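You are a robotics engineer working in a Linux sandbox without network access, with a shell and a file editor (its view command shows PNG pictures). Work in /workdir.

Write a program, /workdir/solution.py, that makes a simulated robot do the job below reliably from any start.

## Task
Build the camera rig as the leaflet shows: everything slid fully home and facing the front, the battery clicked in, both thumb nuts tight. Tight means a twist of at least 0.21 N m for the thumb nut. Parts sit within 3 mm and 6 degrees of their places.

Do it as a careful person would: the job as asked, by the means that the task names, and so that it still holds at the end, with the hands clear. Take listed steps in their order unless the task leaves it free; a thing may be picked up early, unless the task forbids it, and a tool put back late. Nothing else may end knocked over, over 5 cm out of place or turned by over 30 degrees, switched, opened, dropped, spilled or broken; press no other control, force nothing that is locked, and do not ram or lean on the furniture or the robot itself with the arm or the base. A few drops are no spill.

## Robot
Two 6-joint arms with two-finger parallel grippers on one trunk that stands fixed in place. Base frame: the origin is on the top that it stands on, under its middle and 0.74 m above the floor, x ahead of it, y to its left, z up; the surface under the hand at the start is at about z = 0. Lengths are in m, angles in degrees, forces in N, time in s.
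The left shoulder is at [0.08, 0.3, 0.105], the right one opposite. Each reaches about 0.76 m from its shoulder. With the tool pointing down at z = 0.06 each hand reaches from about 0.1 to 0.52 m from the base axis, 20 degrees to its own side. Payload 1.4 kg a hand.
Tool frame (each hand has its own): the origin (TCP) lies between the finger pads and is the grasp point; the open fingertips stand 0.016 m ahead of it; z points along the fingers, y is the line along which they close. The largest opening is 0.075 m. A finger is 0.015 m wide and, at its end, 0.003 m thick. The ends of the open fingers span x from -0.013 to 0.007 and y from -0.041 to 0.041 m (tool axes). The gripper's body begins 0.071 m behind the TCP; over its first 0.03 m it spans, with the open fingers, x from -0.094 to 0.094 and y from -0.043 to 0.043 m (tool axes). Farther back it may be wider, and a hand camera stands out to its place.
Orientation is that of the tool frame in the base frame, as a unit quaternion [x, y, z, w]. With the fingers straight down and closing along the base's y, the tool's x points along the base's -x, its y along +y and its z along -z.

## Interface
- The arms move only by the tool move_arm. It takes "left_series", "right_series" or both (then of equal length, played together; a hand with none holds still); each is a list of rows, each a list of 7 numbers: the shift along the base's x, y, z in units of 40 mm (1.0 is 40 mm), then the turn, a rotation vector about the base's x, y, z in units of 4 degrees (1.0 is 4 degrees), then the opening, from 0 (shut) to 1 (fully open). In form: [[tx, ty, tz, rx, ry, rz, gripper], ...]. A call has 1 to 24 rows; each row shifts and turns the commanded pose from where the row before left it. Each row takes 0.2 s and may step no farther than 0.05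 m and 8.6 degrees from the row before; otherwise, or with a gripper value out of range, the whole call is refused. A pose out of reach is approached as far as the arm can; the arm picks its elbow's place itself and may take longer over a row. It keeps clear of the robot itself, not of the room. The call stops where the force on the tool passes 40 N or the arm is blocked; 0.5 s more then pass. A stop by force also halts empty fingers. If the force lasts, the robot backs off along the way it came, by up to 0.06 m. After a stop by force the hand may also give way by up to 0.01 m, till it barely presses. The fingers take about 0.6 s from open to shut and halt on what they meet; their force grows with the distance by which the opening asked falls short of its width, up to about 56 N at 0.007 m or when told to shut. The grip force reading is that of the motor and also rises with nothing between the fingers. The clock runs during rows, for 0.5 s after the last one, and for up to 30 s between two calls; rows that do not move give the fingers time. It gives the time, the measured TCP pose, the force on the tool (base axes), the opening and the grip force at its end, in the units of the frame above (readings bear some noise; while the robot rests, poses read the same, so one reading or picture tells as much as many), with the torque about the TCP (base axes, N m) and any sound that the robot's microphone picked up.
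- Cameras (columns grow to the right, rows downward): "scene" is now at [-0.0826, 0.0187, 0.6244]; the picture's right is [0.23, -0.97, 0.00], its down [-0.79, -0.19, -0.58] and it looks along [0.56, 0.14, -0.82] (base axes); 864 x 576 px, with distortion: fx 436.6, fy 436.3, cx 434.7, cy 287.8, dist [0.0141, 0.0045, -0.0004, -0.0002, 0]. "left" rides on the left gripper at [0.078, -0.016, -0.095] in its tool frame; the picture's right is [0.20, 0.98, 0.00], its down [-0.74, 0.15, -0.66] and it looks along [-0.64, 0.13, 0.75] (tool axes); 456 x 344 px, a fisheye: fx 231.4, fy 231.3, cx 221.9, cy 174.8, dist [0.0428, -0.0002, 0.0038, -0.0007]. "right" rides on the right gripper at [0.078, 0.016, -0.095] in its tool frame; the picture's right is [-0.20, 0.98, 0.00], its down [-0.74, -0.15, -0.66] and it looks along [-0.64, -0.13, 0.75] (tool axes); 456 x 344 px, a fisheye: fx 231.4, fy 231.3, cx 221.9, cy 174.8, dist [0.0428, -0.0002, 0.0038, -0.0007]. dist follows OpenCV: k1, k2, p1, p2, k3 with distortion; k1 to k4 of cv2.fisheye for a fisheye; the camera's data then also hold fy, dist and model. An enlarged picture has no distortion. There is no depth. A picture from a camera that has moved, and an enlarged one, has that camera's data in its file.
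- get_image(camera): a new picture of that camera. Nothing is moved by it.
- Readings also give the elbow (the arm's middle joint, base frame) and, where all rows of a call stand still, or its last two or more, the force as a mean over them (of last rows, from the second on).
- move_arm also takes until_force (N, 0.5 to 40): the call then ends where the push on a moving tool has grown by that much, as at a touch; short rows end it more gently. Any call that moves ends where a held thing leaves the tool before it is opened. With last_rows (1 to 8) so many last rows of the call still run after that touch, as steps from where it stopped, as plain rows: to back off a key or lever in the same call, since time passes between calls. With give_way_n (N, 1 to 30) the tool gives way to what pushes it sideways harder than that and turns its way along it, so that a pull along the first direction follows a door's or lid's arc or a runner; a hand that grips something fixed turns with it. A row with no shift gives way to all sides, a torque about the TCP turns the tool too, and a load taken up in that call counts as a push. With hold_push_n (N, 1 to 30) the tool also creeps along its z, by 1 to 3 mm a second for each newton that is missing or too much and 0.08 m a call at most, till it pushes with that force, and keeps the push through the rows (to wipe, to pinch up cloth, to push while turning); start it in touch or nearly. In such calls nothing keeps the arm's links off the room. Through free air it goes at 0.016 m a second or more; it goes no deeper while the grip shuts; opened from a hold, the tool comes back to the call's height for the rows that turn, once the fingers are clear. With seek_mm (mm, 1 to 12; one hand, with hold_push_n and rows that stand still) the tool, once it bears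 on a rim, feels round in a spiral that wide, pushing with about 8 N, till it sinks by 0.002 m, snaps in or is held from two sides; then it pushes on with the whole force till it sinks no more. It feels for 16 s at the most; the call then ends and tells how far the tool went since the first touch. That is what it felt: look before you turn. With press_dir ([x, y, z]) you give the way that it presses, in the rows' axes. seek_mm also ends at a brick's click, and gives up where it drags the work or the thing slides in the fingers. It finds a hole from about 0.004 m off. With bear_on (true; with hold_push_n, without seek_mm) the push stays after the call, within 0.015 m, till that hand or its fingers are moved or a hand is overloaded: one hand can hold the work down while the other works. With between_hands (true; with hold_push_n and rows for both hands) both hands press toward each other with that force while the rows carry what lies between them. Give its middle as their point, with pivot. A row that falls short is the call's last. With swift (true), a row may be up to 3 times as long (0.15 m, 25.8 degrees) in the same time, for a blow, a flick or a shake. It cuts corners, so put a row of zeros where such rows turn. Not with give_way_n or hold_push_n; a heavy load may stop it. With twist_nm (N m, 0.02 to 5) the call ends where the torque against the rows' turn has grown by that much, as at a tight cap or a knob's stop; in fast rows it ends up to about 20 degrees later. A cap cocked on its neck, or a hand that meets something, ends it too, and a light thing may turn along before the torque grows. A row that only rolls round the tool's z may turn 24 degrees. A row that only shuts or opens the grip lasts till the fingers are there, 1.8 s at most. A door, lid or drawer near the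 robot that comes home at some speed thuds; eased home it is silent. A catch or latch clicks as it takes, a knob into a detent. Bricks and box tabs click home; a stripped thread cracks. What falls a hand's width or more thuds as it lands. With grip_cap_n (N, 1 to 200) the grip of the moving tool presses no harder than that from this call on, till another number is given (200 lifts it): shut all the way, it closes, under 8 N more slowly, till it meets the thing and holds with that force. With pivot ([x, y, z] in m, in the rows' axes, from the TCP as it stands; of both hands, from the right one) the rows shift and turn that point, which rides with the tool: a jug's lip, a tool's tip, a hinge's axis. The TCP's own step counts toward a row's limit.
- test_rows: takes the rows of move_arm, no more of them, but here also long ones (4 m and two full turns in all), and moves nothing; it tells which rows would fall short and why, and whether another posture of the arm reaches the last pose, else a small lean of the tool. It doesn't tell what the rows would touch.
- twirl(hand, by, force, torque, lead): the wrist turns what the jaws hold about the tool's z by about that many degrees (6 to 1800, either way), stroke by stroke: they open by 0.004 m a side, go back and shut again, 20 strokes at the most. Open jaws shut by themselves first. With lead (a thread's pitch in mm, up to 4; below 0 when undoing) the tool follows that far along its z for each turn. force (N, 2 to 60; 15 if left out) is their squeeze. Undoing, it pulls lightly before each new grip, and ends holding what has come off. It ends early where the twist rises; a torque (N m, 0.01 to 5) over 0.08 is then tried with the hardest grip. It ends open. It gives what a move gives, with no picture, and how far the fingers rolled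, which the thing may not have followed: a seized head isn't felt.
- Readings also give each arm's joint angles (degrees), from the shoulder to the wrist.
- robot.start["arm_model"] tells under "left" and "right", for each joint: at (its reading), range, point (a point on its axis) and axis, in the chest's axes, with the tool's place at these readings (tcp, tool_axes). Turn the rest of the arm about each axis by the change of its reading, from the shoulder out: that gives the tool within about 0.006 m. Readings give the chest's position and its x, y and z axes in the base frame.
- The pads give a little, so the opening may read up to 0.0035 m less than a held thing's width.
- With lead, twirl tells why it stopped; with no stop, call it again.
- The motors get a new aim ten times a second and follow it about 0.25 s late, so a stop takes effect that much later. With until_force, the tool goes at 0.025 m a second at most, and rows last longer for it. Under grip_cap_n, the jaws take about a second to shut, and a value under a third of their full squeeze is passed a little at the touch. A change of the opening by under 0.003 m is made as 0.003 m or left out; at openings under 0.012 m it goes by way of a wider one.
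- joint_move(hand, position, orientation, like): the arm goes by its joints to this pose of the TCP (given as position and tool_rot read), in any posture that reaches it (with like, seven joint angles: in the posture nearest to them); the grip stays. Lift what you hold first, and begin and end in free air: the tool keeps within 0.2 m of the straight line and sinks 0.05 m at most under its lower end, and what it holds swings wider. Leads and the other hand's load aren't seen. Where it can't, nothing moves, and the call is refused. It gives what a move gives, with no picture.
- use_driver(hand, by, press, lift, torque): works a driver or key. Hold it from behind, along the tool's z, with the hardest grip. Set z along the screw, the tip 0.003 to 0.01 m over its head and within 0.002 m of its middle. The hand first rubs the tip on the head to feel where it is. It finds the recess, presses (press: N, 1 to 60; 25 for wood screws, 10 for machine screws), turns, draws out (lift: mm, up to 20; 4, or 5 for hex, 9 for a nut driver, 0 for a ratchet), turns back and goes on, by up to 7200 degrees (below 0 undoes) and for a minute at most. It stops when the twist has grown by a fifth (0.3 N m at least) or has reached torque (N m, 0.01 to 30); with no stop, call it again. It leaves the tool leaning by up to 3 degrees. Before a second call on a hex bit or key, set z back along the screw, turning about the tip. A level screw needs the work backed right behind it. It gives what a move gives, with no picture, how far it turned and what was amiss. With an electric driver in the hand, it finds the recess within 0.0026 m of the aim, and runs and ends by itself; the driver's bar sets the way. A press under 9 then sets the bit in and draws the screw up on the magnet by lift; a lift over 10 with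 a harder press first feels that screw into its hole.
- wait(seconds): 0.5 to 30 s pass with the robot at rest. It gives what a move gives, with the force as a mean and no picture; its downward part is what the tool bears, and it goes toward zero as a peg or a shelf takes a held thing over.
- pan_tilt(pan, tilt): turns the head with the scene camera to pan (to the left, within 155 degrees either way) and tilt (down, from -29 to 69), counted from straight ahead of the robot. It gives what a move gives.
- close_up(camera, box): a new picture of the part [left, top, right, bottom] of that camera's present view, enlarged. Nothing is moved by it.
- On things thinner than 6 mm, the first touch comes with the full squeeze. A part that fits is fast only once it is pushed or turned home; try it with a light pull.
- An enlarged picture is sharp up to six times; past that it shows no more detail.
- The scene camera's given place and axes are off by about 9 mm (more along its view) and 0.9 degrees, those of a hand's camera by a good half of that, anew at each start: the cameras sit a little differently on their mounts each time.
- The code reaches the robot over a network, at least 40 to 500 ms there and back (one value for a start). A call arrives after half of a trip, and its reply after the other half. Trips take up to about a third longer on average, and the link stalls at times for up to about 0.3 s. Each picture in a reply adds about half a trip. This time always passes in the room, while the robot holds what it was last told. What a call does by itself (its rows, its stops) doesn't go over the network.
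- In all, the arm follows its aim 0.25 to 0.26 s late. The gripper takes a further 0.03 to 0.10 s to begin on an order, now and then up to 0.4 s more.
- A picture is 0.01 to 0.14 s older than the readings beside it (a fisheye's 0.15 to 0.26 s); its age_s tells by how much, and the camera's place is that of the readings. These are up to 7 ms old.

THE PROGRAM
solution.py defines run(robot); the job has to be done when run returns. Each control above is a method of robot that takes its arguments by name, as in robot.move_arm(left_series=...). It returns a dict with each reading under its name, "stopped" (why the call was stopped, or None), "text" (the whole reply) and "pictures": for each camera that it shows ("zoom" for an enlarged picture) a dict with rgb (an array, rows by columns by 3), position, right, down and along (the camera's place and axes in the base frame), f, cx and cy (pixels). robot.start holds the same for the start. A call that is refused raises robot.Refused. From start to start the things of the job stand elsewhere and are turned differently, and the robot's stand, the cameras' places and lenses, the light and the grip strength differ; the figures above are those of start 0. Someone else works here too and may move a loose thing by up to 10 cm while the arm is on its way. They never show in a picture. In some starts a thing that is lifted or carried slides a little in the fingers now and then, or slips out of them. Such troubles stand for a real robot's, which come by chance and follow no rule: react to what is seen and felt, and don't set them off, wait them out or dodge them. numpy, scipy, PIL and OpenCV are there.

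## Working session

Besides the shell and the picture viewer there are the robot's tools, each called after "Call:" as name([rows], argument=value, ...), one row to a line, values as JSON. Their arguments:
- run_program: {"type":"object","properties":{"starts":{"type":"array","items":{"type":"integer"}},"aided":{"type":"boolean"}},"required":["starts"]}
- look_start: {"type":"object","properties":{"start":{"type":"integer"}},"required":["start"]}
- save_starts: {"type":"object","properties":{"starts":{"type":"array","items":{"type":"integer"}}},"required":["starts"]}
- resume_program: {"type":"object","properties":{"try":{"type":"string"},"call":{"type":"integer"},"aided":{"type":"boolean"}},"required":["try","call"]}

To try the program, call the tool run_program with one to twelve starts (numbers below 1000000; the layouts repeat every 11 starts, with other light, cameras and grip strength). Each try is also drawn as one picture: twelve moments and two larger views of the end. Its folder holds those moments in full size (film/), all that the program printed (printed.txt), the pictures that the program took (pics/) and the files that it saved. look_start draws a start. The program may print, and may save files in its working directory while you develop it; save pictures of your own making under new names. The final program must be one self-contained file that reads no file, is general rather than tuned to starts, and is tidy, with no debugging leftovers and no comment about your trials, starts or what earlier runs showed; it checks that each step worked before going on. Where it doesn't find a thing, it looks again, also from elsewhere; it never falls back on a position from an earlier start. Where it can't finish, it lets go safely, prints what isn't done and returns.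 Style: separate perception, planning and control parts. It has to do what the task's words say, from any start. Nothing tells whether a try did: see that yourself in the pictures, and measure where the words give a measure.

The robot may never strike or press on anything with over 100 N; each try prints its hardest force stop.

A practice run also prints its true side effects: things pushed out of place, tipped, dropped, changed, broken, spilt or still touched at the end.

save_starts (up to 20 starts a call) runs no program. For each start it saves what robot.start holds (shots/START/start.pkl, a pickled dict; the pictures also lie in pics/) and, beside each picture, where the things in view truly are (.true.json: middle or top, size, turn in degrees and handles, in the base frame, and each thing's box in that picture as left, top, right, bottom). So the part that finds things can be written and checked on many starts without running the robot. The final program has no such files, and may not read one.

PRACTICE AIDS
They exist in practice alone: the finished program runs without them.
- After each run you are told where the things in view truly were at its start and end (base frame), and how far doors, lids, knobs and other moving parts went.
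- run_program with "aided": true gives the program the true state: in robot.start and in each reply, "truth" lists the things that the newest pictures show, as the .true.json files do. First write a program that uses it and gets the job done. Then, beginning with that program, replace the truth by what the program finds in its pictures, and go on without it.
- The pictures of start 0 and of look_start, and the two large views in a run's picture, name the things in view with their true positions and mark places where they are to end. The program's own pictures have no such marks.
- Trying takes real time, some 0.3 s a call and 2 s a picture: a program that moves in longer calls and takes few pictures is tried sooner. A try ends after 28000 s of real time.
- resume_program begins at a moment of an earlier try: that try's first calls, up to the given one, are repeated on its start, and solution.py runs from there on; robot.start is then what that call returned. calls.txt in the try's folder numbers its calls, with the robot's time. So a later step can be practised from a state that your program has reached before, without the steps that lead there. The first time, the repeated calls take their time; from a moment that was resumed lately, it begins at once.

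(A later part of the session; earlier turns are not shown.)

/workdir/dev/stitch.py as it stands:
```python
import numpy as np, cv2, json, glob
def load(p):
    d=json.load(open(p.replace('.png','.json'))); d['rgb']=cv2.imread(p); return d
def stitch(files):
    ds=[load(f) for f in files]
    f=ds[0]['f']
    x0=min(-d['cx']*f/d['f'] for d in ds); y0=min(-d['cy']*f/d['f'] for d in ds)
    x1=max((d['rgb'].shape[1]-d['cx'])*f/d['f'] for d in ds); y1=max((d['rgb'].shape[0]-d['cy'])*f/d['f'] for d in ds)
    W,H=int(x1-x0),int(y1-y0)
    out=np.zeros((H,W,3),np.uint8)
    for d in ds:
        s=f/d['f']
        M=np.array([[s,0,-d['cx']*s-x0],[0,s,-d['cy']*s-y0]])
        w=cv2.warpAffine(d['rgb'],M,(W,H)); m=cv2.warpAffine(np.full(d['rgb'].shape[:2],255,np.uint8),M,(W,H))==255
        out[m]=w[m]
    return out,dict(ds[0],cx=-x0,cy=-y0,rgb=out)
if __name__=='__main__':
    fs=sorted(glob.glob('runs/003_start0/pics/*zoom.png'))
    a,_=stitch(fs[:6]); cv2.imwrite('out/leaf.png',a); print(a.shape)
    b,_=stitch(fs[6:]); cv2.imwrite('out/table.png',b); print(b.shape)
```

Call:
run_program(starts=[1,2,3,4,5,6,7,8,9,10,11,12], aided=true)

```text
start 1: the program ran to its end; ended at 2 s after 3 calls; force stops 0; side effects: none; picture: runs/004_start1/film.png
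truly, at the start (base frame, m): rig stand middle [0.434, 0.107, 0.082], turned -89.0 degrees; compact camera middle [0.443, 0.304, 0.035], turned -90.0 degrees; lens hood middle [0.281, 0.376, 0.025], turned -179.0 degrees; wooden grip middle [0.364, 0.281, 0.048], turned 25.0 degrees; wooden grip middle [0.341, -0.148, 0.048], turned 138.0 degrees; top bar middle [0.178, 0.175, 0.009], turned 81.0 degrees; camera light middle [0.272, 0.057, 0.03], turned 13.0 degrees; colour filter middle [0.482, -0.116, 0.034], turned -58.0 degrees; shotgun microphone middle [0.647, -0.177, 0.024], turned 125.0 degrees; foam windshield middle [0.257, -0.21, 0.015], turned -166.0 degrees; camera battery middle [0.283, 0.26, 0.008], turned -106.0 degrees; thumb nut middle [0.309, 0.121, 0.008], turned 74.0 degrees; thumb nut middle [0.281, -0.037, 0.008], turned -3.0 degrees; filter holder middle [0.482, -0.116, 0.011], turned -58.0 degrees; rig leaflet middle [0.664, 0.1, 0.273], turned -90.0 degrees
truly, at the end (base frame, m): rig stand middle [0.434, 0.107, 0.082], turned -89.0 degrees; compact camera middle [0.443, 0.304, 0.035], turned -90.0 degrees; lens hood middle [0.281, 0.376, 0.025], turned -179.0 degrees; wooden grip middle [0.364, 0.281, 0.048], turned 25.0 degrees; wooden grip middle [0.341, -0.148, 0.048], turned 138.0 degrees; camera light middle [0.272, 0.057, 0.03], turned 13.0 degrees; colour filter middle [0.482, -0.116, 0.034], turned -58.0 degrees; shotgun microphone middle [0.647, -0.177, 0.024], turned 125.0 degrees; foam windshield middle [0.257, -0.21, 0.015], turned -166.0 degrees; camera battery middle [0.283, 0.26, 0.008], turned -106.0 degrees; thumb nut middle [0.309, 0.121, 0.008], turned 74.0 degrees; thumb nut middle [0.281, -0.037, 0.008], turned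 -3.0 degrees; filter holder middle [0.482, -0.116, 0.011], turned -58.0 degrees; rig leaflet middle [0.664, 0.1, 0.273], turned -90.0 degrees

start 2: the program ran to its end; ended at 2 s after 3 calls; force stops 0; side effects: none; picture: runs/004_start2/film.png
truly, at the start (base frame, m): rig stand middle [0.484, 0.168, 0.082], turned -136.0 degrees; compact camera middle [0.674, 0.258, 0.035], turned -133.0 degrees; lens hood middle [0.695, 0.393, 0.025], turned -16.0 degrees; wooden grip middle [0.749, 0.328, 0.048], turned 103.0 degrees; wooden grip middle [0.354, -0.066, 0.048], turned 129.0 degrees; top bar middle [0.357, 0.458, 0.009], turned 8.0 degrees; camera light middle [0.322, -0.178, 0.03], turned 55.0 degrees; colour filter middle [0.336, 0.025, 0.034], turned -167.0 degrees; shotgun microphone middle [0.26, 0.101, 0.024], turned 151.0 degrees; foam windshield middle [0.205, -0.097, 0.015], turned -175.0 degrees; camera battery middle [0.581, 0.338, 0.008], turned 73.0 degrees; thumb nut middle [0.465, 0.344, 0.008], turned -112.0 degrees; thumb nut middle [0.384, 0.261, 0.008], turned -61.0 degrees; filter holder middle [0.336, 0.024, 0.011], turned -167.0 degrees; rig leaflet middle [0.646, -0.01, 0.273], turned -135.0 degrees
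truly, at the end (base frame, m): rig stand middle [0.484, 0.168, 0.082], turned -136.0 degrees; compact camera middle [0.674, 0.258, 0.035], turned -133.0 degrees; lens hood middle [0.695, 0.393, 0.025], turned -16.0 degrees; wooden grip middle [0.749, 0.328, 0.048], turned 103.0 degrees; wooden grip middle [0.354, -0.066, 0.048], turned 129.0 degrees; top bar middle [0.357, 0.458, 0.009], turned 8.0 degrees; camera light middle [0.322, -0.178, 0.03], turned 55.0 degrees; colour filter middle [0.336, 0.025, 0.034], turned -167.0 degrees; shotgun microphone middle [0.26, 0.101, 0.024], turned 151.0 degrees; foam windshield middle [0.205, -0.097, 0.015], turned -175.0 degrees; camera battery middle [0.581, 0.338, 0.008], turned 73.0 degrees; thumb nut middle [0.465, 0.344, 0.008], turned -112.0 degrees; thumb nut middle [0.384, 0.261, 0.008], turned -61.0 degrees; filter holder middle [0.336, 0.024, 0.011], turned -167.0 degrees; rig leaflet middle [0.646, -0.01, 0.273], turned -135.0 degrees

start 3: the program ran to its end; ended at 3 s after 3 calls; force stops 0; side effects: none; picture: runs/004_start3/film.png
truly, at the start (base frame, m): rig stand middle [0.455, 0.049, 0.082], turned -136.0 degrees; compact camera middle [0.61, 0.232, 0.035], turned -101.0 degrees; lens hood middle [0.729, 0.278, 0.025], turned -5.0 degrees; wooden grip middle [0.819, 0.283, 0.048], turned 62.0 degrees; wooden grip middle [0.272, -0.206, 0.048], turned 15.0 degrees; top bar middle [0.356, 0.287, 0.009], turned 74.0 degrees; camera light middle [0.177, -0.149, 0.03], turned 114.0 degrees; colour filter middle [0.231, -0.03, 0.034], turned -109.0 degrees; shotgun microphone middle [0.232, 0.108, 0.024], turned 37.0 degrees; foam windshield middle [0.135, -0.009, 0.015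], turned 165.0 degrees; camera battery middle [0.483, 0.233, 0.022], turned -111.0 degrees; thumb nut middle [0.429, 0.18, 0.008], turned -147.0 degrees; thumb nut middle [0.296, 0.044, 0.008], turned 104.0 degrees; filter holder middle [0.231, -0.03, 0.011], turned -109.0 degrees; rig leaflet middle [0.611, -0.116, 0.273], turned -135.0 degrees
truly, at the end (base frame, m): rig stand middle [0.455, 0.049, 0.082], turned -136.0 degrees; compact camera middle [0.61, 0.232, 0.035], turned -101.0 degrees; lens hood middle [0.729, 0.278, 0.025], turned -5.0 degrees; wooden grip middle [0.819, 0.283, 0.048], turned 62.0 degrees; wooden grip middle [0.272, -0.206, 0.048], turned 15.0 degrees; top bar middle [0.356, 0.287, 0.009], turned 74.0 degrees; camera light middle [0.177, -0.149, 0.03], turned 114.0 degrees; colour filter middle [0.231, -0.03, 0.034], turned -109.0 degrees; shotgun microphone middle [0.232, 0.108, 0.024], turned 37.0 degrees; camera battery middle [0.483, 0.233, 0.022], turned -111.0 degrees; thumb nut middle [0.429, 0.18, 0.008], turned -147.0 degrees; thumb nut middle [0.296, 0.044, 0.008], turned 104.0 degrees; filter holder middle [0.231, -0.03, 0.011], turned -109.0 degrees; rig leaflet middle [0.611, -0.116, 0.273], turned -135.0 degrees

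start 4: the program ran to its end; ended at 2 s after 3 calls; force stops 0; side effects: none; picture: runs/004_start4/film.png
truly, at the start (base frame, m): rig stand middle [0.432, 0.2, 0.082], turned -134.0 degrees; compact camera middle [0.617, 0.34, 0.035], turned -119.0 degrees; lens hood middle [0.425, 0.496, 0.025], turned 114.0 degrees; wooden grip middle [0.736, 0.306, 0.048], turned -111.0 degrees; wooden grip middle [0.176, 0.167, 0.048], turned 128.0 degrees; top bar middle [0.24, 0.41, 0.009], turned -180.0 degrees; camera light middle [0.239, -0.104, 0.03], turned 117.0 degrees; colour filter middle [0.255, 0.081, 0.034], turned -149.0 degrees; shotgun microphone middle [0.379, -0.191, 0.024], turned -177.0 degrees; foam windshield middle [0.198, 0.001, 0.015], turned 136.0 degrees; camera battery middle [0.491, 0.397, 0.008], turned 104.0 degrees; thumb nut middle [0.363, 0.296, 0.008], turned -140.0 degrees; thumb nut middle [0.277, 0.192, 0.008], turned -134.0 degrees; rig leaflet middle [0.611, 0.026, 0.273], turned -135.0 degrees; filter holder middle [0.255, 0.081, 0.011], turned -149.0 degrees
truly, at the end (base frame, m): rig stand middle [0.432, 0.2, 0.082], turned -134.0 degrees; compact camera middle [0.617, 0.34, 0.035], turned -119.0 degrees; lens hood middle [0.425, 0.496, 0.025], turned 114.0 degrees; wooden grip middle [0.736, 0.306, 0.048], turned -111.0 degrees; wooden grip middle [0.176, 0.167, 0.048], turned 128.0 degrees; top bar middle [0.24, 0.41, 0.009], turned -180.0 degrees; camera light middle [0.239, -0.104, 0.03], turned 117.0 degrees; colour filter middle [0.255, 0.081, 0.034], turned -149.0 degrees; shotgun microphone middle [0.379, -0.191, 0.024], turned -177.0 degrees; foam windshield middle [0.198, 0.001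, 0.015], turned 136.0 degrees; camera battery middle [0.491, 0.397, 0.008], turned 104.0 degrees; thumb nut middle [0.363, 0.296, 0.008], turned -140.0 degrees; thumb nut middle [0.277, 0.192, 0.008], turned -134.0 degrees; rig leaflet middle [0.611, 0.026, 0.273], turned -135.0 degrees; filter holder middle [0.255, 0.081, 0.011], turned -149.0 degrees

start 5: the program ran to its end; ended at 3 s after 3 calls; force stops 0; side effects: none; picture: runs/004_start5/film.png
truly, at the start (base frame, m): rig stand middle [0.425, 0.3, 0.082], turned -90.0 degrees; compact camera middle [0.453, 0.545, 0.035], turned -3.0 degrees; lens hood middle [0.278, 0.607, 0.025], turned -20.0 degrees; wooden grip middle [0.181, 0.18, 0.048], turned 27.0 degrees; top bar middle [0.202, 0.373, 0.009], turned -82.0 degrees; camera light middle [0.465, 0.039, 0.03], turned 14.0 degrees; colour filter middle [0.382, 0.075, 0.034], turned -85.0 degrees; shotgun microphone middle [0.317, 0.048, 0.024], turned 13.0 degrees; foam windshield middle [0.483, -0.107, 0.015], turned 158.0 degrees; camera battery middle [0.356, 0.533, 0.008], turned 6.0 degrees; thumb nut middle [0.411, 0.463, 0.008], turned -126.0 degrees; thumb nut middle [0.292, 0.268, 0.008], turned 46.0 degrees; filter holder middle [0.382, 0.075, 0.011], turned -85.0 degrees
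truly, at the end (base frame, m): rig stand middle [0.425, 0.3, 0.082], turned -90.0 degrees; compact camera middle [0.453, 0.545, 0.035], turned -3.0 degrees; lens hood middle [0.278, 0.607, 0.025], turned -20.0 degrees; wooden grip middle [0.416, 0.763, 0.048], turned 52.0 degrees; wooden grip middle [0.181, 0.18, 0.048], turned 27.0 degrees; top bar middle [0.202, 0.373, 0.009], turned -82.0 degrees; camera light middle [0.465, 0.039, 0.03], turned 14.0 degrees; colour filter middle [0.382, 0.075, 0.034], turned -85.0 degrees; shotgun microphone middle [0.317, 0.048, 0.024], turned 13.0 degrees; foam windshield middle [0.483, -0.107, 0.015], turned 158.0 degrees; camera battery middle [0.356, 0.533, 0.008], turned 6.0 degrees; thumb nut middle [0.411, 0.463, 0.008], turned -126.0 degrees; thumb nut middle [0.292, 0.268, 0.008], turned 46.0 degrees; filter holder middle [0.382, 0.075, 0.011], turned -85.0 degrees

start 6: the program ran to its end; ended at 2 s after 3 calls; force stops 0; side effects: none; picture: runs/004_start6/film.png
truly, at the start (base frame, m): rig stand middle [0.407, 0.159, 0.082], turned -135.0 degrees; compact camera middle [0.553, 0.317, 0.035], turned -166.0 degrees; lens hood middle [0.528, 0.456, 0.025], turned 108.0 degrees; wooden grip middle [0.693, 0.392, 0.048], turned 50.0 degrees; wooden grip middle [0.16, -0.058, 0.048], turned 81.0 degrees; top bar middle [0.268, 0.426, 0.009], turned -127.0 degrees; camera light middle [0.09, -0.102, 0.03], turned -56.0 degrees; colour filter middle [0.243, 0.019, 0.034], turned -123.0 degrees; shotgun microphone middle [0.264, -0.097, 0.024], turned -170.0 degrees; foam windshield middle [0.105, 0.153, 0.015], turned -17.0 degrees; camera battery middle [0.422, 0.411, 0.008], turned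 123.0 degrees; thumb nut middle [0.343, 0.273, 0.008], turned -114.0 degrees; thumb nut middle [0.245, 0.145, 0.008], turned -112.0 degrees; filter holder middle [0.243, 0.019, 0.011], turned -123.0 degrees; rig leaflet middle [0.575, -0.01, 0.273], turned -135.0 degrees
truly, at the end (base frame, m): rig stand middle [0.407, 0.159, 0.082], turned -135.0 degrees; compact camera middle [0.553, 0.317, 0.035], turned -166.0 degrees; lens hood middle [0.528, 0.456, 0.025], turned 108.0 degrees; wooden grip middle [0.693, 0.392, 0.048], turned 50.0 degrees; wooden grip middle [0.16, -0.058, 0.048], turned 81.0 degrees; top bar middle [0.268, 0.426, 0.009], turned -127.0 degrees; colour filter middle [0.243, 0.019, 0.034], turned -123.0 degrees; shotgun microphone middle [0.264, -0.097, 0.024], turned -170.0 degrees; camera battery middle [0.422, 0.411, 0.008], turned 123.0 degrees; thumb nut middle [0.343, 0.273, 0.008], turned -114.0 degrees; thumb nut middle [0.245, 0.145, 0.008], turned -112.0 degrees; filter holder middle [0.243, 0.019, 0.011], turned -123.0 degrees; rig leaflet middle [0.575, -0.01, 0.273], turned -135.0 degrees

start 7: the program ran to its end; ended at 3 s after 3 calls; force stops 0; side effects: none; picture: runs/004_start7/film.png
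truly, at the start (base frame, m): rig stand middle [0.537, 0.11, 0.082], turned -142.0 degrees; compact camera middle [0.647, 0.291, 0.035], turned -131.0 degrees; lens hood middle [0.745, 0.374, 0.025], turned 4.0 degrees; wooden grip middle [0.626, 0.391, 0.048], turned -84.0 degrees; wooden grip middle [0.371, -0.278, 0.048], turned 128.0 degrees; top bar middle [0.341, 0.271, 0.009], turned 31.0 degrees; camera light middle [0.129, -0.133, 0.03], turned 24.0 degrees; colour filter middle [0.369, -0.058, 0.034], turned -116.0 degrees; shotgun microphone middle [0.271, -0.132, 0.024], turned -129.0 degrees; foam windshield middle [0.21, 0.102, 0.015], turned -19.0 degrees; camera battery middle [0.558, 0.358, 0.008], turned -6.0 degrees; thumb nut middle [0.459, 0.246, 0.008], turned -62.0 degrees; thumb nut middle [0.389, 0.138, 0.008], turned 114.0 degrees; filter holder middle [0.369, -0.058, 0.011], turned -116.0 degrees; rig leaflet middle [0.681, -0.045, 0.273], turned -135.0 degrees
truly, at the end (base frame, m): rig stand middle [0.537, 0.11, 0.082], turned -142.0 degrees; compact camera middle [0.647, 0.291, 0.035], turned -131.0 degrees; lens hood middle [0.745, 0.374, 0.025], turned 4.0 degrees; wooden grip middle [0.626, 0.391, 0.048], turned -84.0 degrees; wooden grip middle [0.371, -0.278, 0.048], turned 128.0 degrees; top bar middle [0.341, 0.271, 0.009], turned 31.0 degrees; colour filter middle [0.369, -0.058, 0.034], turned -116.0 degrees; shotgun microphone middle [0.271, -0.132, 0.024], turned -129.0 degrees; camera battery middle [0.558, 0.358, 0.008], turned -6.0 degrees; thumb nut middle [0.459, 0.246, 0.008], turned -62.0 degrees; thumb nut middle [0.389, 0.138, 0.008], turned 114.0 degrees; filter holder middle [0.369, -0.058, 0.011], turned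 -116.0 degrees; rig leaflet middle [0.681, -0.045, 0.273], turned -135.0 degrees

start 8: the program ran to its end; ended at 2 s after 3 calls; force stops 0; side effects: none; picture: runs/004_start8/film.png
truly, at the start (base frame, m): rig stand middle [0.446, -0.181, 0.082], turned -40.0 degrees; compact camera middle [0.28, -0.008, 0.035], turned -20.0 degrees; lens hood middle [0.126, 0.071, 0.025], turned -43.0 degrees; wooden grip middle [0.107, -0.121, 0.048], turned 58.0 degrees; wooden grip middle [0.609, -0.248, 0.048], turned -140.0 degrees; top bar middle [0.233, -0.294, 0.009], turned -51.0 degrees; camera light middle [0.717, -0.523, 0.03], turned 125.0 degrees; colour filter middle [0.602, -0.354, 0.034], turned -58.0 degrees; shotgun microphone middle [0.642, -0.46, 0.024], turned -108.0 degrees; foam windshield middle [0.359, -0.436, 0.015], turned 124.0 degrees; camera battery middle [0.229, -0.11, 0.008], turned -20.0 degrees; thumb nut middle [0.324, -0.251, 0.008], turned -9.0 degrees; thumb nut middle [0.423, -0.349, 0.008], turned -30.0 degrees; rig leaflet middle [0.611, -0.029, 0.273], turned -45.0 degrees
truly, at the end (base frame, m): rig stand middle [0.446, -0.181, 0.082], turned -40.0 degrees; compact camera middle [0.28, -0.008, 0.035], turned -20.0 degrees; wooden grip middle [0.609, -0.248, 0.048], turned -140.0 degrees; top bar middle [0.233, -0.294, 0.009], turned -51.0 degrees; camera light middle [0.717, -0.523, 0.03], turned 125.0 degrees; colour filter middle [0.602, -0.354, 0.034], turned -58.0 degrees; shotgun microphone middle [0.642, -0.46, 0.024], turned -108.0 degrees; foam windshield middle [0.359, -0.436, 0.015], turned 124.0 degrees; camera battery middle [0.229, -0.11, 0.008], turned -20.0 degrees; thumb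 nut middle [0.324, -0.251, 0.008], turned -9.0 degrees; thumb nut middle [0.423, -0.349, 0.008], turned -30.0 degrees; rig leaflet middle [0.611, -0.029, 0.273], turned -45.0 degrees

start 9: the program ran to its end; ended at 2 s after 3 calls; force stops 0; side effects: none; picture: runs/004_start9/film.png
truly, at the start (base frame, m): rig stand middle [0.397, 0.092, 0.082], turned -133.0 degrees; compact camera middle [0.572, 0.258, 0.035], turned -150.0 degrees; lens hood middle [0.717, 0.306, 0.025], turned -55.0 degrees; wooden grip middle [0.711, 0.232, 0.048], turned 6.0 degrees; wooden grip middle [0.217, -0.159, 0.048], turned 76.0 degrees; top bar middle [0.298, 0.388, 0.009], turned -136.0 degrees; camera light middle [0.116, -0.125, 0.03], turned -169.0 degrees; colour filter middle [0.216, -0.034, 0.034], turned -131.0 degrees; shotgun microphone middle [0.021, -0.186, 0.024], turned 134.0 degrees; foam windshield middle [0.208, 0.216, 0.015], turned -60.0 degrees; camera battery middle [0.351, 0.227, 0.022], turned -129.0 degrees; thumb nut middle [0.389, 0.302, 0.008], turned -10.0 degrees; thumb nut middle [0.246, 0.135, 0.008], turned -4.0 degrees; filter holder middle [0.216, -0.034, 0.011], turned -131.0 degrees; rig leaflet middle [0.575, -0.08, 0.273], turned -135.0 degrees
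truly, at the end (base frame, m): rig stand middle [0.397, 0.092, 0.082], turned -133.0 degrees; compact camera middle [0.572, 0.258, 0.035], turned -150.0 degrees; lens hood middle [0.717, 0.306, 0.025], turned -55.0 degrees; wooden grip middle [0.711, 0.232, 0.048], turned 6.0 degrees; wooden grip middle [0.217, -0.159, 0.048], turned 76.0 degrees; top bar middle [0.298, 0.388, 0.009], turned -136.0 degrees; colour filter middle [0.216, -0.034, 0.034], turned -131.0 degrees; foam windshield middle [0.208, 0.216, 0.015], turned -60.0 degrees; camera battery middle [0.351, 0.227, 0.022], turned -129.0 degrees; thumb nut middle [0.389, 0.302, 0.008], turned -10.0 degrees; thumb nut middle [0.246, 0.135, 0.008], turned -4.0 degrees; filter holder middle [0.216, -0.034, 0.011], turned -131.0 degrees; rig leaflet middle [0.575, -0.08, 0.273], turned -135.0 degrees

start 10: the program ran to its end; ended at 2 s after 3 calls; force stops 0; side effects: none; picture: runs/004_start10/film.png
truly, at the start (base frame, m): rig stand middle [0.434, 0.051, 0.082], turned -135.0 degrees; compact camera middle [0.622, 0.208, 0.035], turned 98.0 degrees; lens hood middle [0.594, 0.375, 0.025], turned -90.0 degrees; wooden grip middle [0.669, 0.323, 0.048], turned -17.0 degrees; wooden grip middle [0.13, -0.126, 0.048], turned 172.0 degrees; top bar middle [0.288, 0.246, 0.009], turned -123.0 degrees; camera light middle [0.352, -0.315, 0.03], turned 88.0 degrees; colour filter middle [0.284, -0.068, 0.034], turned -125.0 degrees; shotgun microphone middle [0.29, -0.175, 0.024], turned -71.0 degrees; foam windshield middle [0.151, 0.074, 0.015], turned 152.0 degrees; camera battery middle [0.52, 0.337, 0.008], turned -171.0 degrees; thumb nut middle [0.42, 0.217, 0.008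], turned 100.0 degrees; thumb nut middle [0.275, 0.084, 0.008], turned -160.0 degrees; filter holder middle [0.284, -0.068, 0.011], turned -125.0 degrees; rig leaflet middle [0.611, -0.116, 0.273], turned -135.0 degrees
truly, at the end (base frame, m): rig stand middle [0.434, 0.051, 0.082], turned -135.0 degrees; compact camera middle [0.622, 0.208, 0.035], turned 98.0 degrees; lens hood middle [0.594, 0.375, 0.025], turned -90.0 degrees; wooden grip middle [0.669, 0.323, 0.048], turned -17.0 degrees; top bar middle [0.288, 0.246, 0.009], turned -123.0 degrees; camera light middle [0.352, -0.315, 0.03], turned 88.0 degrees; colour filter middle [0.284, -0.068, 0.034], turned -125.0 degrees; shotgun microphone middle [0.29, -0.175, 0.024], turned -71.0 degrees; camera battery middle [0.52, 0.337, 0.008], turned -171.0 degrees; thumb nut middle [0.42, 0.217, 0.008], turned 100.0 degrees; thumb nut middle [0.275, 0.084, 0.008], turned -160.0 degrees; filter holder middle [0.284, -0.068, 0.011], turned -125.0 degrees; rig leaflet middle [0.611, -0.116, 0.273], turned -135.0 degrees

start 11: the program ran to its end; ended at 2 s after 3 calls; force stops 0; side effects: none; picture: runs/004_start11/film.png
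truly, at the start (base frame, m): rig stand middle [0.434, 0.018, 0.082], turned -137.0 degrees; compact camera middle [0.584, 0.206, 0.035], turned 171.0 degrees; lens hood middle [0.675, 0.124, 0.025], turned -105.0 degrees; wooden grip middle [0.452, 0.317, 0.048], turned -145.0 degrees; wooden grip middle [0.341, -0.185, 0.048], turned -126.0 degrees; top bar middle [0.207, 0.221, 0.009], turned -118.0 degrees; camera light middle [0.25, -0.198, 0.03], turned 55.0 degrees; colour filter middle [0.278, 0.066, 0.034], turned -164.0 degrees; shotgun microphone middle [0.19, -0.059, 0.024], turned 45.0 degrees; foam windshield middle [0.115, 0.043, 0.015], turned 119.0 degrees; camera battery middle [0.435, 0.208, 0.022], turned -126.0 degrees; thumb nut middle [0.359, 0.131, 0.008], turned -115.0 degrees; thumb nut middle [0.284, -0.093, 0.008], turned 44.0 degrees; filter holder middle [0.278, 0.066, 0.011], turned -164.0 degrees; rig leaflet middle [0.575, -0.151, 0.273], turned -135.0 degrees
truly, at the end (base frame, m): rig stand middle [0.434, 0.018, 0.082], turned -137.0 degrees; compact camera middle [0.584, 0.206, 0.035], turned 171.0 degrees; lens hood middle [0.675, 0.124, 0.025], turned -105.0 degrees; wooden grip middle [0.452, 0.317, 0.048], turned -145.0 degrees; wooden grip middle [0.341, -0.185, 0.048], turned -126.0 degrees; top bar middle [0.207, 0.221, 0.009], turned -118.0 degrees; camera light middle [0.25, -0.198, 0.03], turned 55.0 degrees; colour filter middle [0.278, 0.066, 0.034], turned -164.0 degrees; shotgun microphone middle [0.19, -0.059, 0.024], turned 45.0 degrees; camera battery middle [0.435, 0.208, 0.022], turned -126.0 degrees; thumb nut middle [0.359, 0.131, 0.008], turned -115.0 degrees; thumb nut middle [0.284, -0.093, 0.008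], turned 44.0 degrees; filter holder middle [0.278, 0.066, 0.011], turned -164.0 degrees; rig leaflet middle [0.575, -0.151, 0.273], turned -135.0 degrees

start 12: the program ran to its end; ended at 2 s after 3 calls; force stops 0; side effects: none; picture: runs/004_start12/film.png
truly, at the start (base frame, m): rig stand middle [0.434, 0.107, 0.082], turned -89.0 degrees; compact camera middle [0.443, 0.304, 0.035], turned -90.0 degrees; lens hood middle [0.281, 0.376, 0.025], turned -179.0 degrees; wooden grip middle [0.364, 0.281, 0.048], turned 25.0 degrees; wooden grip middle [0.341, -0.148, 0.048], turned 138.0 degrees; top bar middle [0.178, 0.175, 0.009], turned 81.0 degrees; camera light middle [0.272, 0.057, 0.03], turned 13.0 degrees; colour filter middle [0.482, -0.116, 0.034], turned -58.0 degrees; shotgun microphone middle [0.647, -0.177, 0.024], turned 125.0 degrees; foam windshield middle [0.257, -0.21, 0.015], turned -166.0 degrees; camera battery middle [0.283, 0.26, 0.008], turned -106.0 degrees; thumb nut middle [0.309, 0.121, 0.008], turned 74.0 degrees; thumb nut middle [0.281, -0.037, 0.008], turned -3.0 degrees; filter holder middle [0.482, -0.116, 0.011], turned -58.0 degrees; rig leaflet middle [0.664, 0.1, 0.273], turned -90.0 degrees
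truly, at the end (base frame, m): rig stand middle [0.434, 0.107, 0.082], turned -89.0 degrees; compact camera middle [0.443, 0.304, 0.035], turned -90.0 degrees; lens hood middle [0.281, 0.376, 0.025], turned -179.0 degrees; wooden grip middle [0.364, 0.281, 0.048], turned 25.0 degrees; wooden grip middle [0.341, -0.148, 0.048], turned 138.0 degrees; camera light middle [0.272, 0.057, 0.03], turned 13.0 degrees; colour filter middle [0.482, -0.116, 0.034], turned -58.0 degrees; shotgun microphone middle [0.647, -0.177, 0.024], turned 125.0 degrees; foam windshield middle [0.257, -0.21, 0.015], turned -166.0 degrees; camera battery middle [0.283, 0.26, 0.008], turned -106.0 degrees; thumb nut middle [0.309, 0.121, 0.008], turned 74.0 degrees; thumb nut middle [0.281, -0.037, 0.008], turned -3.0 degrees; filter holder middle [0.482, -0.116, 0.011], turned -58.0 degrees; rig leaflet middle [0.664, 0.1, 0.273], turned -90.0 degrees
```

```bash
cd /workdir; cat > dev/leaf.py <<'E'
import json,cv2,numpy as np
from stitch import load
ims=[]
for s in range(1,13):
    d=load(f'runs/004_start{s}/pics/003_zoom.png')
    t=json.load(open(f'shots/{s%11}/pics/000_scene.true.json'))['things']
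    L=[x for x in t if 'leaflet' in x['name']]
    if L: c=np.array(L[0]['centre']); y=np.radians(L[0]['yaw'])
    else: c=np.array([.655,.30,.273]); y=np.radians(-90)
    ex=np.array([np.cos(y),np.sin(y),0]); ey=np.array([-np.sin(y),np.cos(y),0]); up=(ey*.193+np.array([0,0,.265])); up/=np.linalg.norm(up)
    u,v=np.meshgrid(np.linspace(-.02,.22,480),np.linspace(0.0,-.17,340))
    P=c+u[...,None]*ex+v[...,None]*up-np.array(d['position'])
    z=P@d['along']
    im=cv2.remap(d['rgb'],(P@d['right']/z*d['f']+d['cx']).astype('f4'),(P@d['down']/z*d['f']+d['cy']).astype('f4'),cv2.INTER_CUBIC)
    im=(255*(im/255.)**.7).astype('u1')
    cv2.putText(im,str(s),(10,40),0,1.2,(0,0,255),3)
    ims.append(cv2.resize(im,(400,283),interpolation=cv2.INTER_AREA))
cv2.imwrite('out/ov.png',np.vstack([np.hstack(ims[i:i+4]) for i in range(0,12,4)]))
E
PYTHONPATH=dev python3 dev/leaf.py
```

```text
Traceback (most recent call last):
  File "/workdir/dev/leaf.py", line 1, in <module>
    import json,cv2,numpy as np
ModuleNotFoundError: No module named 'cv2'
```

View /workdir/out/ov.png

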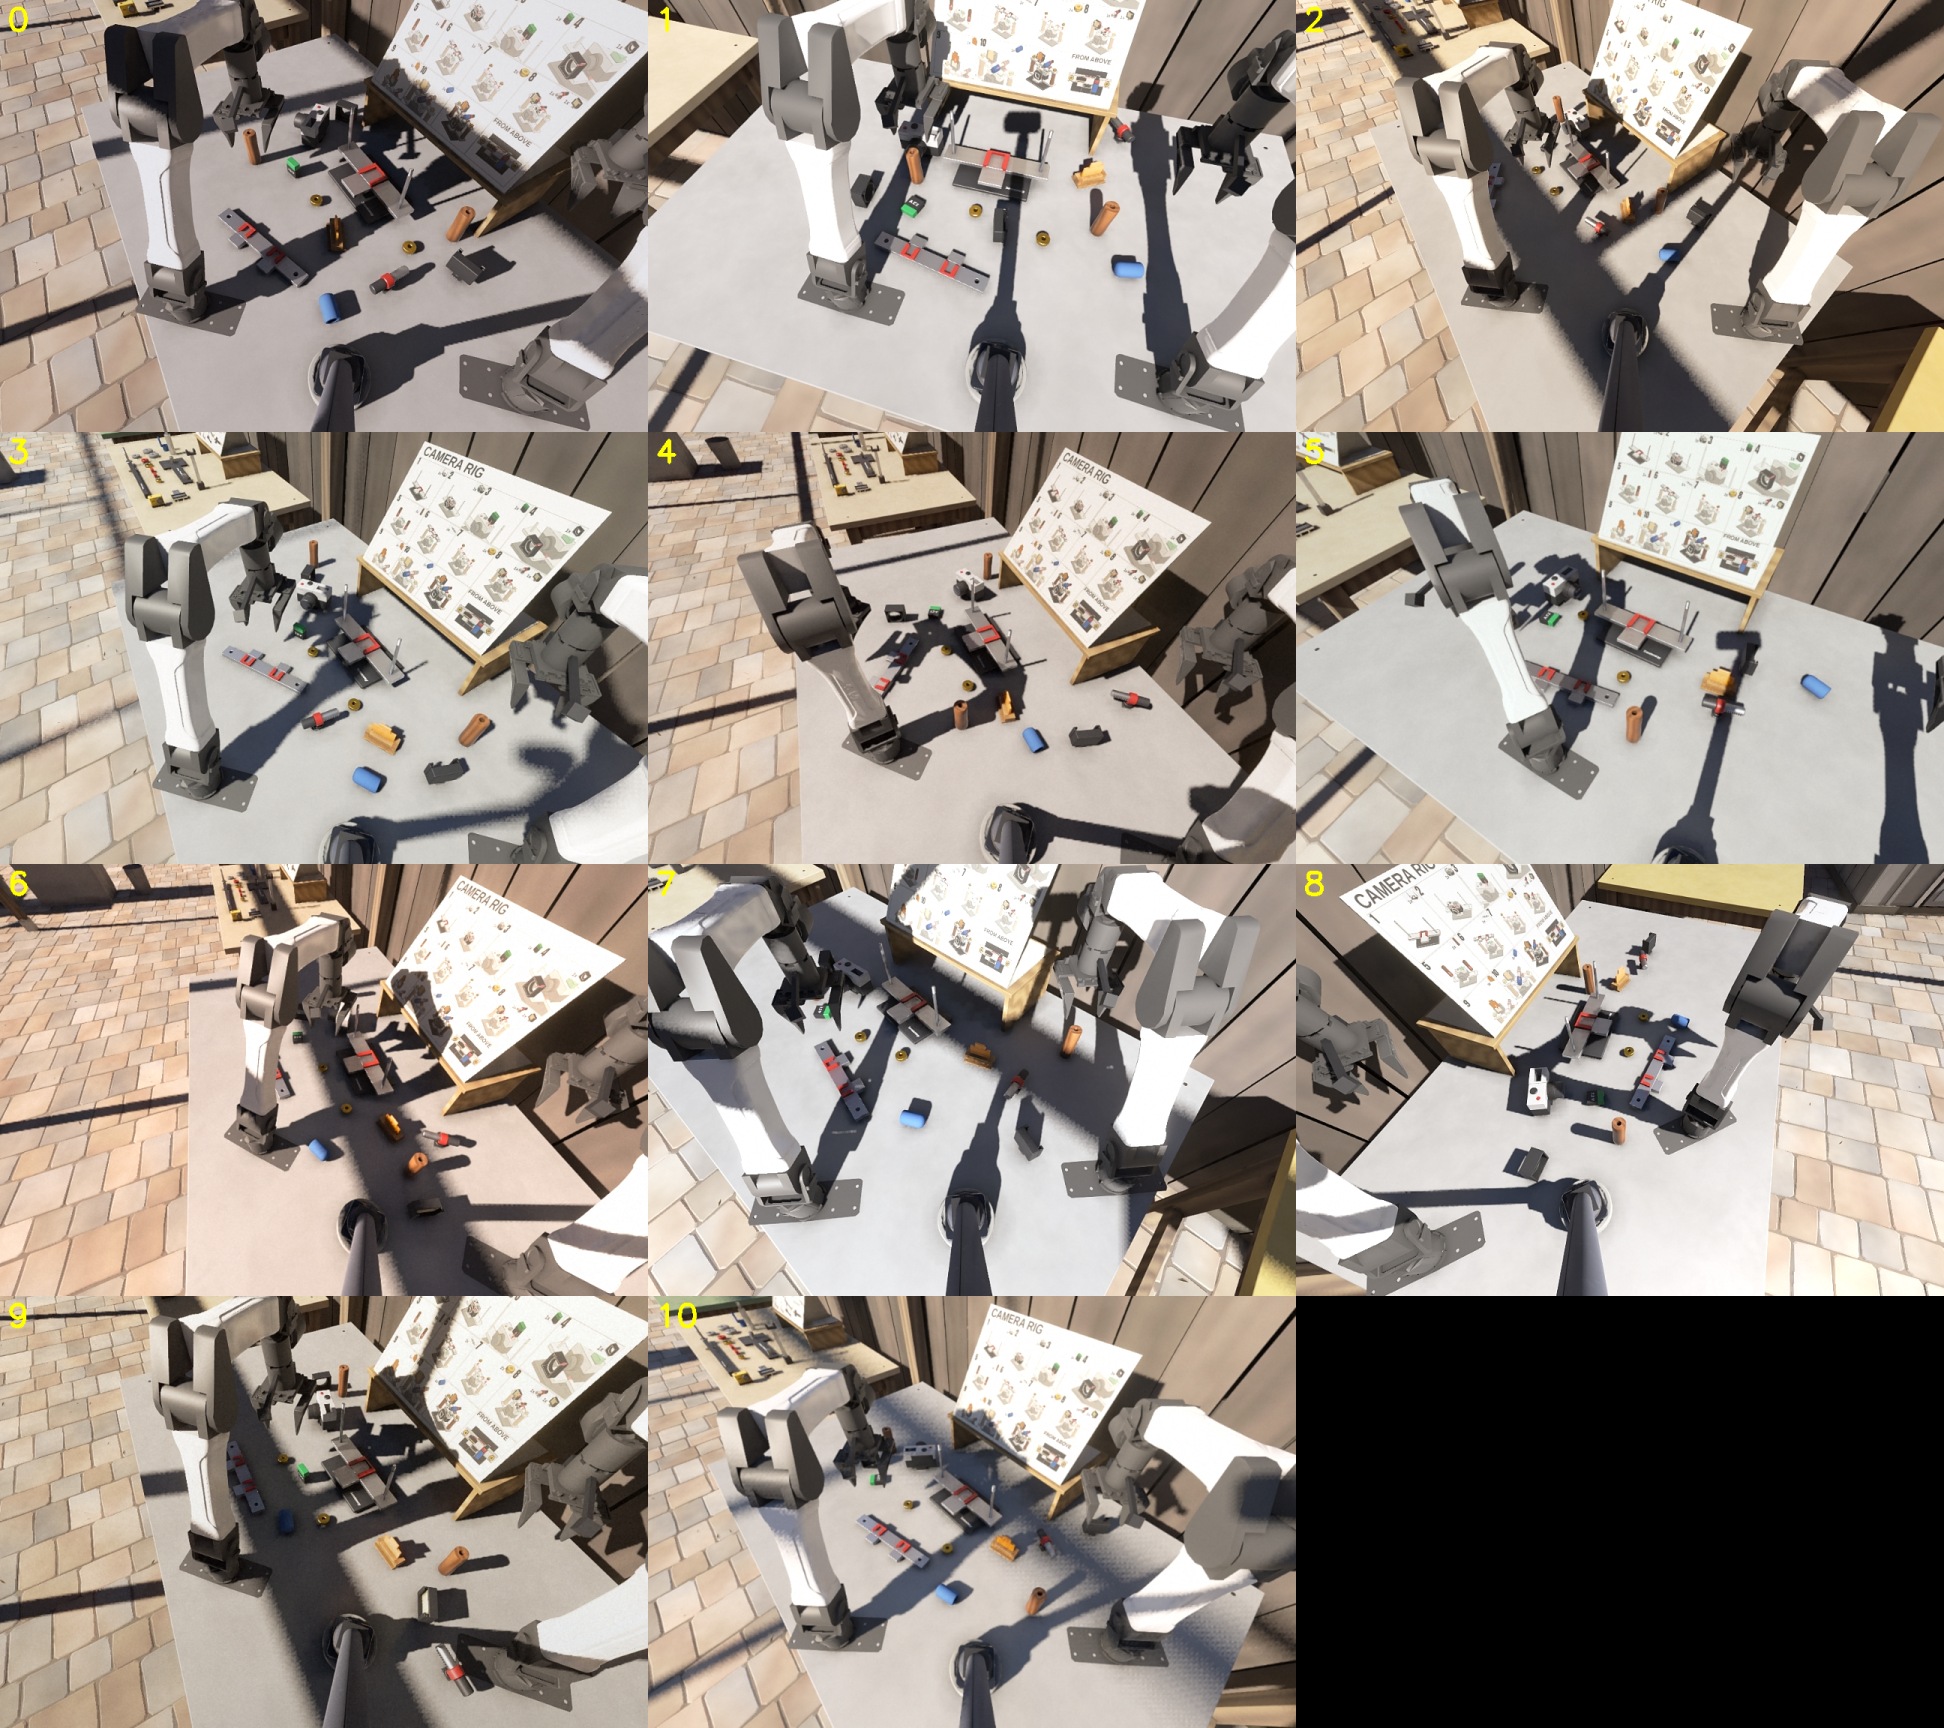

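```bash
cd /workdir; echo $PYTHONPATH; which python3 gcc g++ cc; python3 -V; ls $PYTHONPATH; python3 dev/leaf.py
```

```text
/bin/python3
Python 3.13.15which: no gcc in (/usr/local/sbin:/usr/local/bin:/usr/sbin:/usr/bin:/sbin:/bin)
which: no g++ in (/usr/local/sbin:/usr/local/bin:/usr/sbin:/usr/bin:/sbin:/bin)
which: no cc in (/usr/local/sbin:/usr/local/bin:/usr/sbin:/usr/bin:/sbin:/bin)
```

View /workdir/out/ov.png

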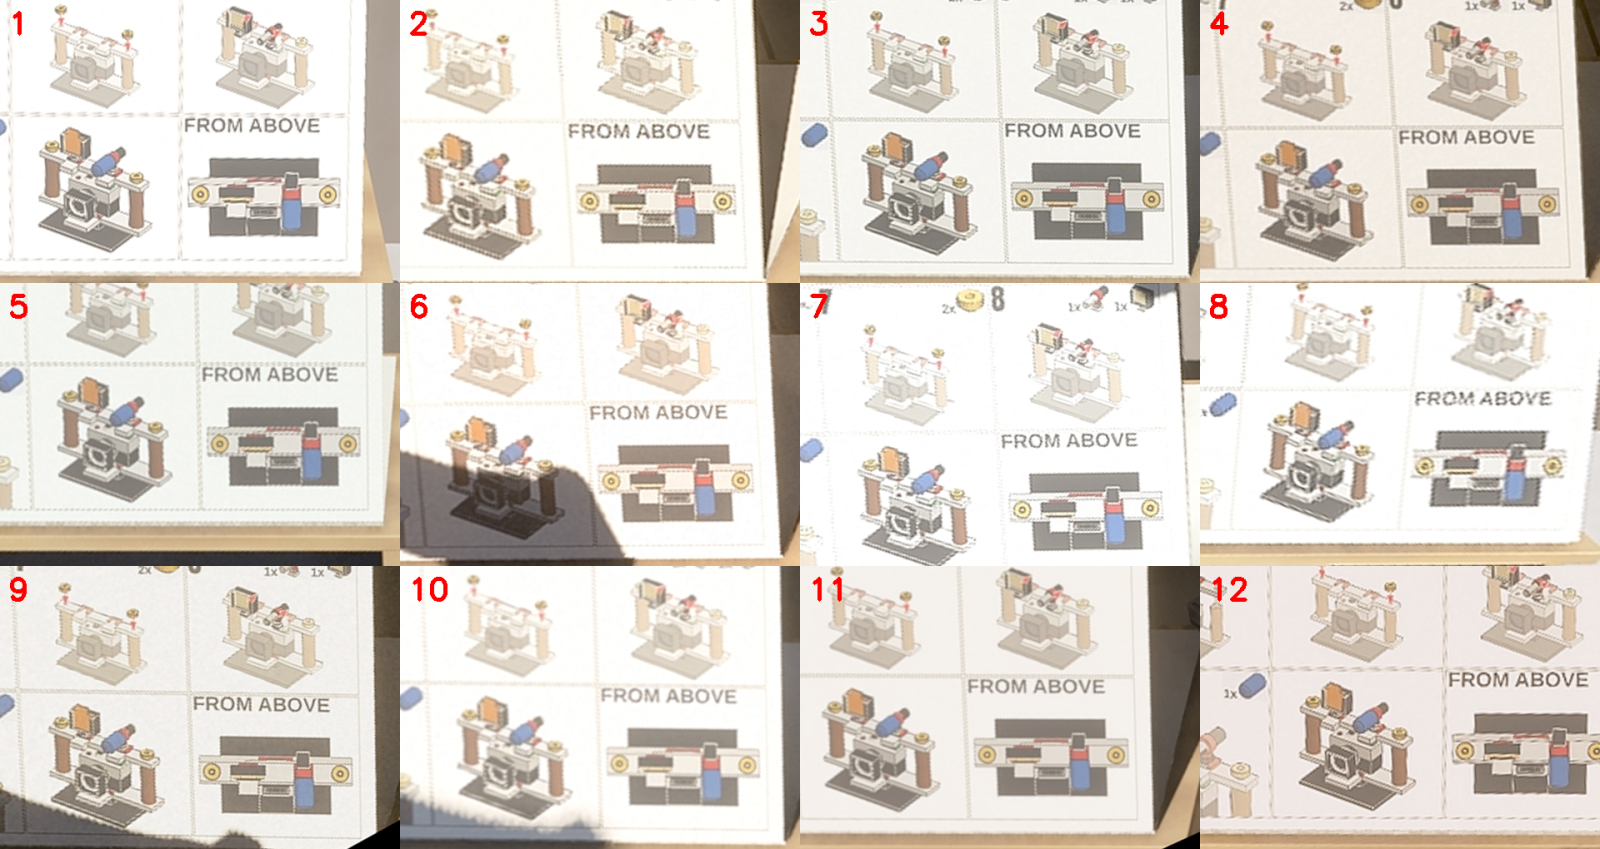

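```bash
cd /workdir; cat > dev/k0.py <<'E'
import pickle,numpy as np
from scipy.spatial.transform import Rotation as Ro
np.set_printoptions(precision=4,suppress=True,linewidth=150)
for s in (0,4,8):
  d=pickle.load(open(f'shots/{s}/start.pkl','rb'))
  for h in ('left','right'):
    m=d['arm_model'][h]; P=np.array(m['point']); A=np.array(m['axis']); at=np.radians(m['at']); tcp=np.array(m['tcp']); ax=np.array(m['tool_axes']).T
    # to zero reading, j6=90
    ref=np.radians([0,0,0,90,0,90,0])
    pts=np.vstack([P,tcp]); 
    for i in range(7):
        if i==2: continue
        a=A[i]/np.linalg.norm(A[i]); R=Ro.from_rotvec(a*(ref[i]-at[i])).as_matrix()
        pts[i+1:]=(pts[i+1:]-pts[i])@R.T+pts[i]; A[i+1:]=A[i+1:]@R.T; ax=R@ax
    print(s,h,m['range'][0],pts[[0,1,3,4,5,6,7]].round(4).tolist()); 
    if s==0: print(A.round(3).tolist(),ax.round(3).tolist())
    print('   ',np.array(d[h+'_position'])-tcp, [ (k,np.round(v,4)) for k,v in d['pictures'][h].items() if k in('f','fy','cx','cy','dist')])
E
python3 dev/k0.py
```

```text
0 left [-148.0, 173.0] [[0.06, 0.3, -0.0409], [0.08, 0.3, 0.0], [0.08, 0.3, 0.264], [0.325, 0.3, 0.324], [0.3991, 0.3, 0.3635], [0.4343, 0.3, 0.3239], [0.5653, 0.3, 0.2799]]
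[[0.0, 0.0, -1.0], [-0.0, 1.0, 0.0], [0.0, 0.0, 0.0], [-0.0, 1.0, 0.0], [-0.0, 1.0, 0.0], [0.0, 0.0, 1.0], [-1.0, 0.0, 0.0]] [[-0.0, 0.0, 1.0], [0.0, 1.0, -0.0], [-1.0, 0.0, -0.0]]
    [ 0.0001 -0.0003  0.105 ] [('f', np.float64(231.4)), ('cx', np.float64(221.9)), ('cy', np.float64(174.8)), ('fy', np.float64(231.3)), ('dist', array([ 0.0428, -0.0002,  0.0038, -0.0007]))]
0 right [-148.0, 173.0] [[0.06, -0.3, -0.0409], [0.08, -0.3, 0.0], [0.08, -0.3, 0.2641], [0.325, -0.3, 0.324], [0.399, -0.3, 0.3635], [0.4343, -0.3, 0.324], [0.5653, -0.3, 0.28]]
[[0.0, 0.0, 1.0], [0.0, 1.0, 0.0], [0.0, 0.0, 0.0], [0.0, 1.0, -0.0], [0.0, 1.0, -0.0], [-0.0, 0.0, -1.0], [1.0, -0.0, -0.0]] [[-0.0, 0.0, 1.0], [-0.0, 1.0, -0.0], [-1.0, -0.0, -0.0]]
    [0.0001 0.0001 0.1049] [('f', np.float64(231.4)), ('cx', np.float64(221.9)), ('cy', np.float64(174.8)), ('fy', np.float64(231.3)), ('dist', array([ 0.0428, -0.0002,  0.0038, -0.0007]))]
4 left [-148.0, 173.0] [[0.06, 0.3, -0.0409], [0.08, 0.3, 0.0], [0.08, 0.3, 0.2641], [0.325, 0.2999, 0.324], [0.399, 0.3, 0.3635], [0.4343, 0.3, 0.3241], [0.5653, 0.2999, 0.28]]
    [-0.0001  0.0003  0.1048] [('f', np.float64(231.4)), ('cx', np.float64(221.9)), ('cy', np.float64(174.8)), ('fy', np.float64(231.3)), ('dist', array([ 0.0428, -0.0002,  0.0038, -0.0007]))]
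4 right [-148.0, 173.0] [[0.06, -0.3, -0.0409], [0.08, -0.3, -0.0], [0.0799, -0.3, 0.264], [0.3249, -0.2999, 0.3241], [0.3989, -0.2999, 0.3636], [0.4342, -0.3, 0.3241], [0.5653, -0.2999, 0.2802]]
    [-0.0001 -0.0001  0.105 ] [('f', np.float64(231.4)), ('cx', np.float64(221.9)), ('cy', np.float64(174.8)), ('fy', np.float64(231.3)), ('dist', array([ 0.0428, -0.0002,  0.0038, -0.0007]))]
8 left [-148.0, 173.0] [[0.06, 0.3, -0.0409], [0.08, 0.3, 0.0], [0.08, 0.2999, 0.264], [0.325, 0.3, 0.3241], [0.3991, 0.3001, 0.3635], [0.4343, 0.3, 0.324], [0.5653, 0.3, 0.2801]]
    [-0.0002  0.      0.1049] [('f', np.float64(231.4)), ('cx', np.float64(221.9)), ('cy', np.float64(174.8)), ('fy', np.float64(231.3)), ('dist', array([ 0.0428, -0.0002,  0.0038, -0.0007]))]
8 right [-148.0, 173.0] [[0.06, -0.3, -0.0409], [0.08, -0.3, 0.0], [0.08, -0.3, 0.264], [0.325, -0.2999, 0.324], [0.399, -0.3001, 0.3635], [0.4343, -0.3, 0.324], [0.5653, -0.3, 0.28]]
    [-0.0001  0.0001  0.105 ] [('f', np.float64(231.4)), ('cx', np.float64(221.9)), ('cy', np.float64(174.8)), ('fy', np.float64(231.3)), ('dist', array([ 0.0428, -0.0002,  0.0038, -0.0007]))]
```

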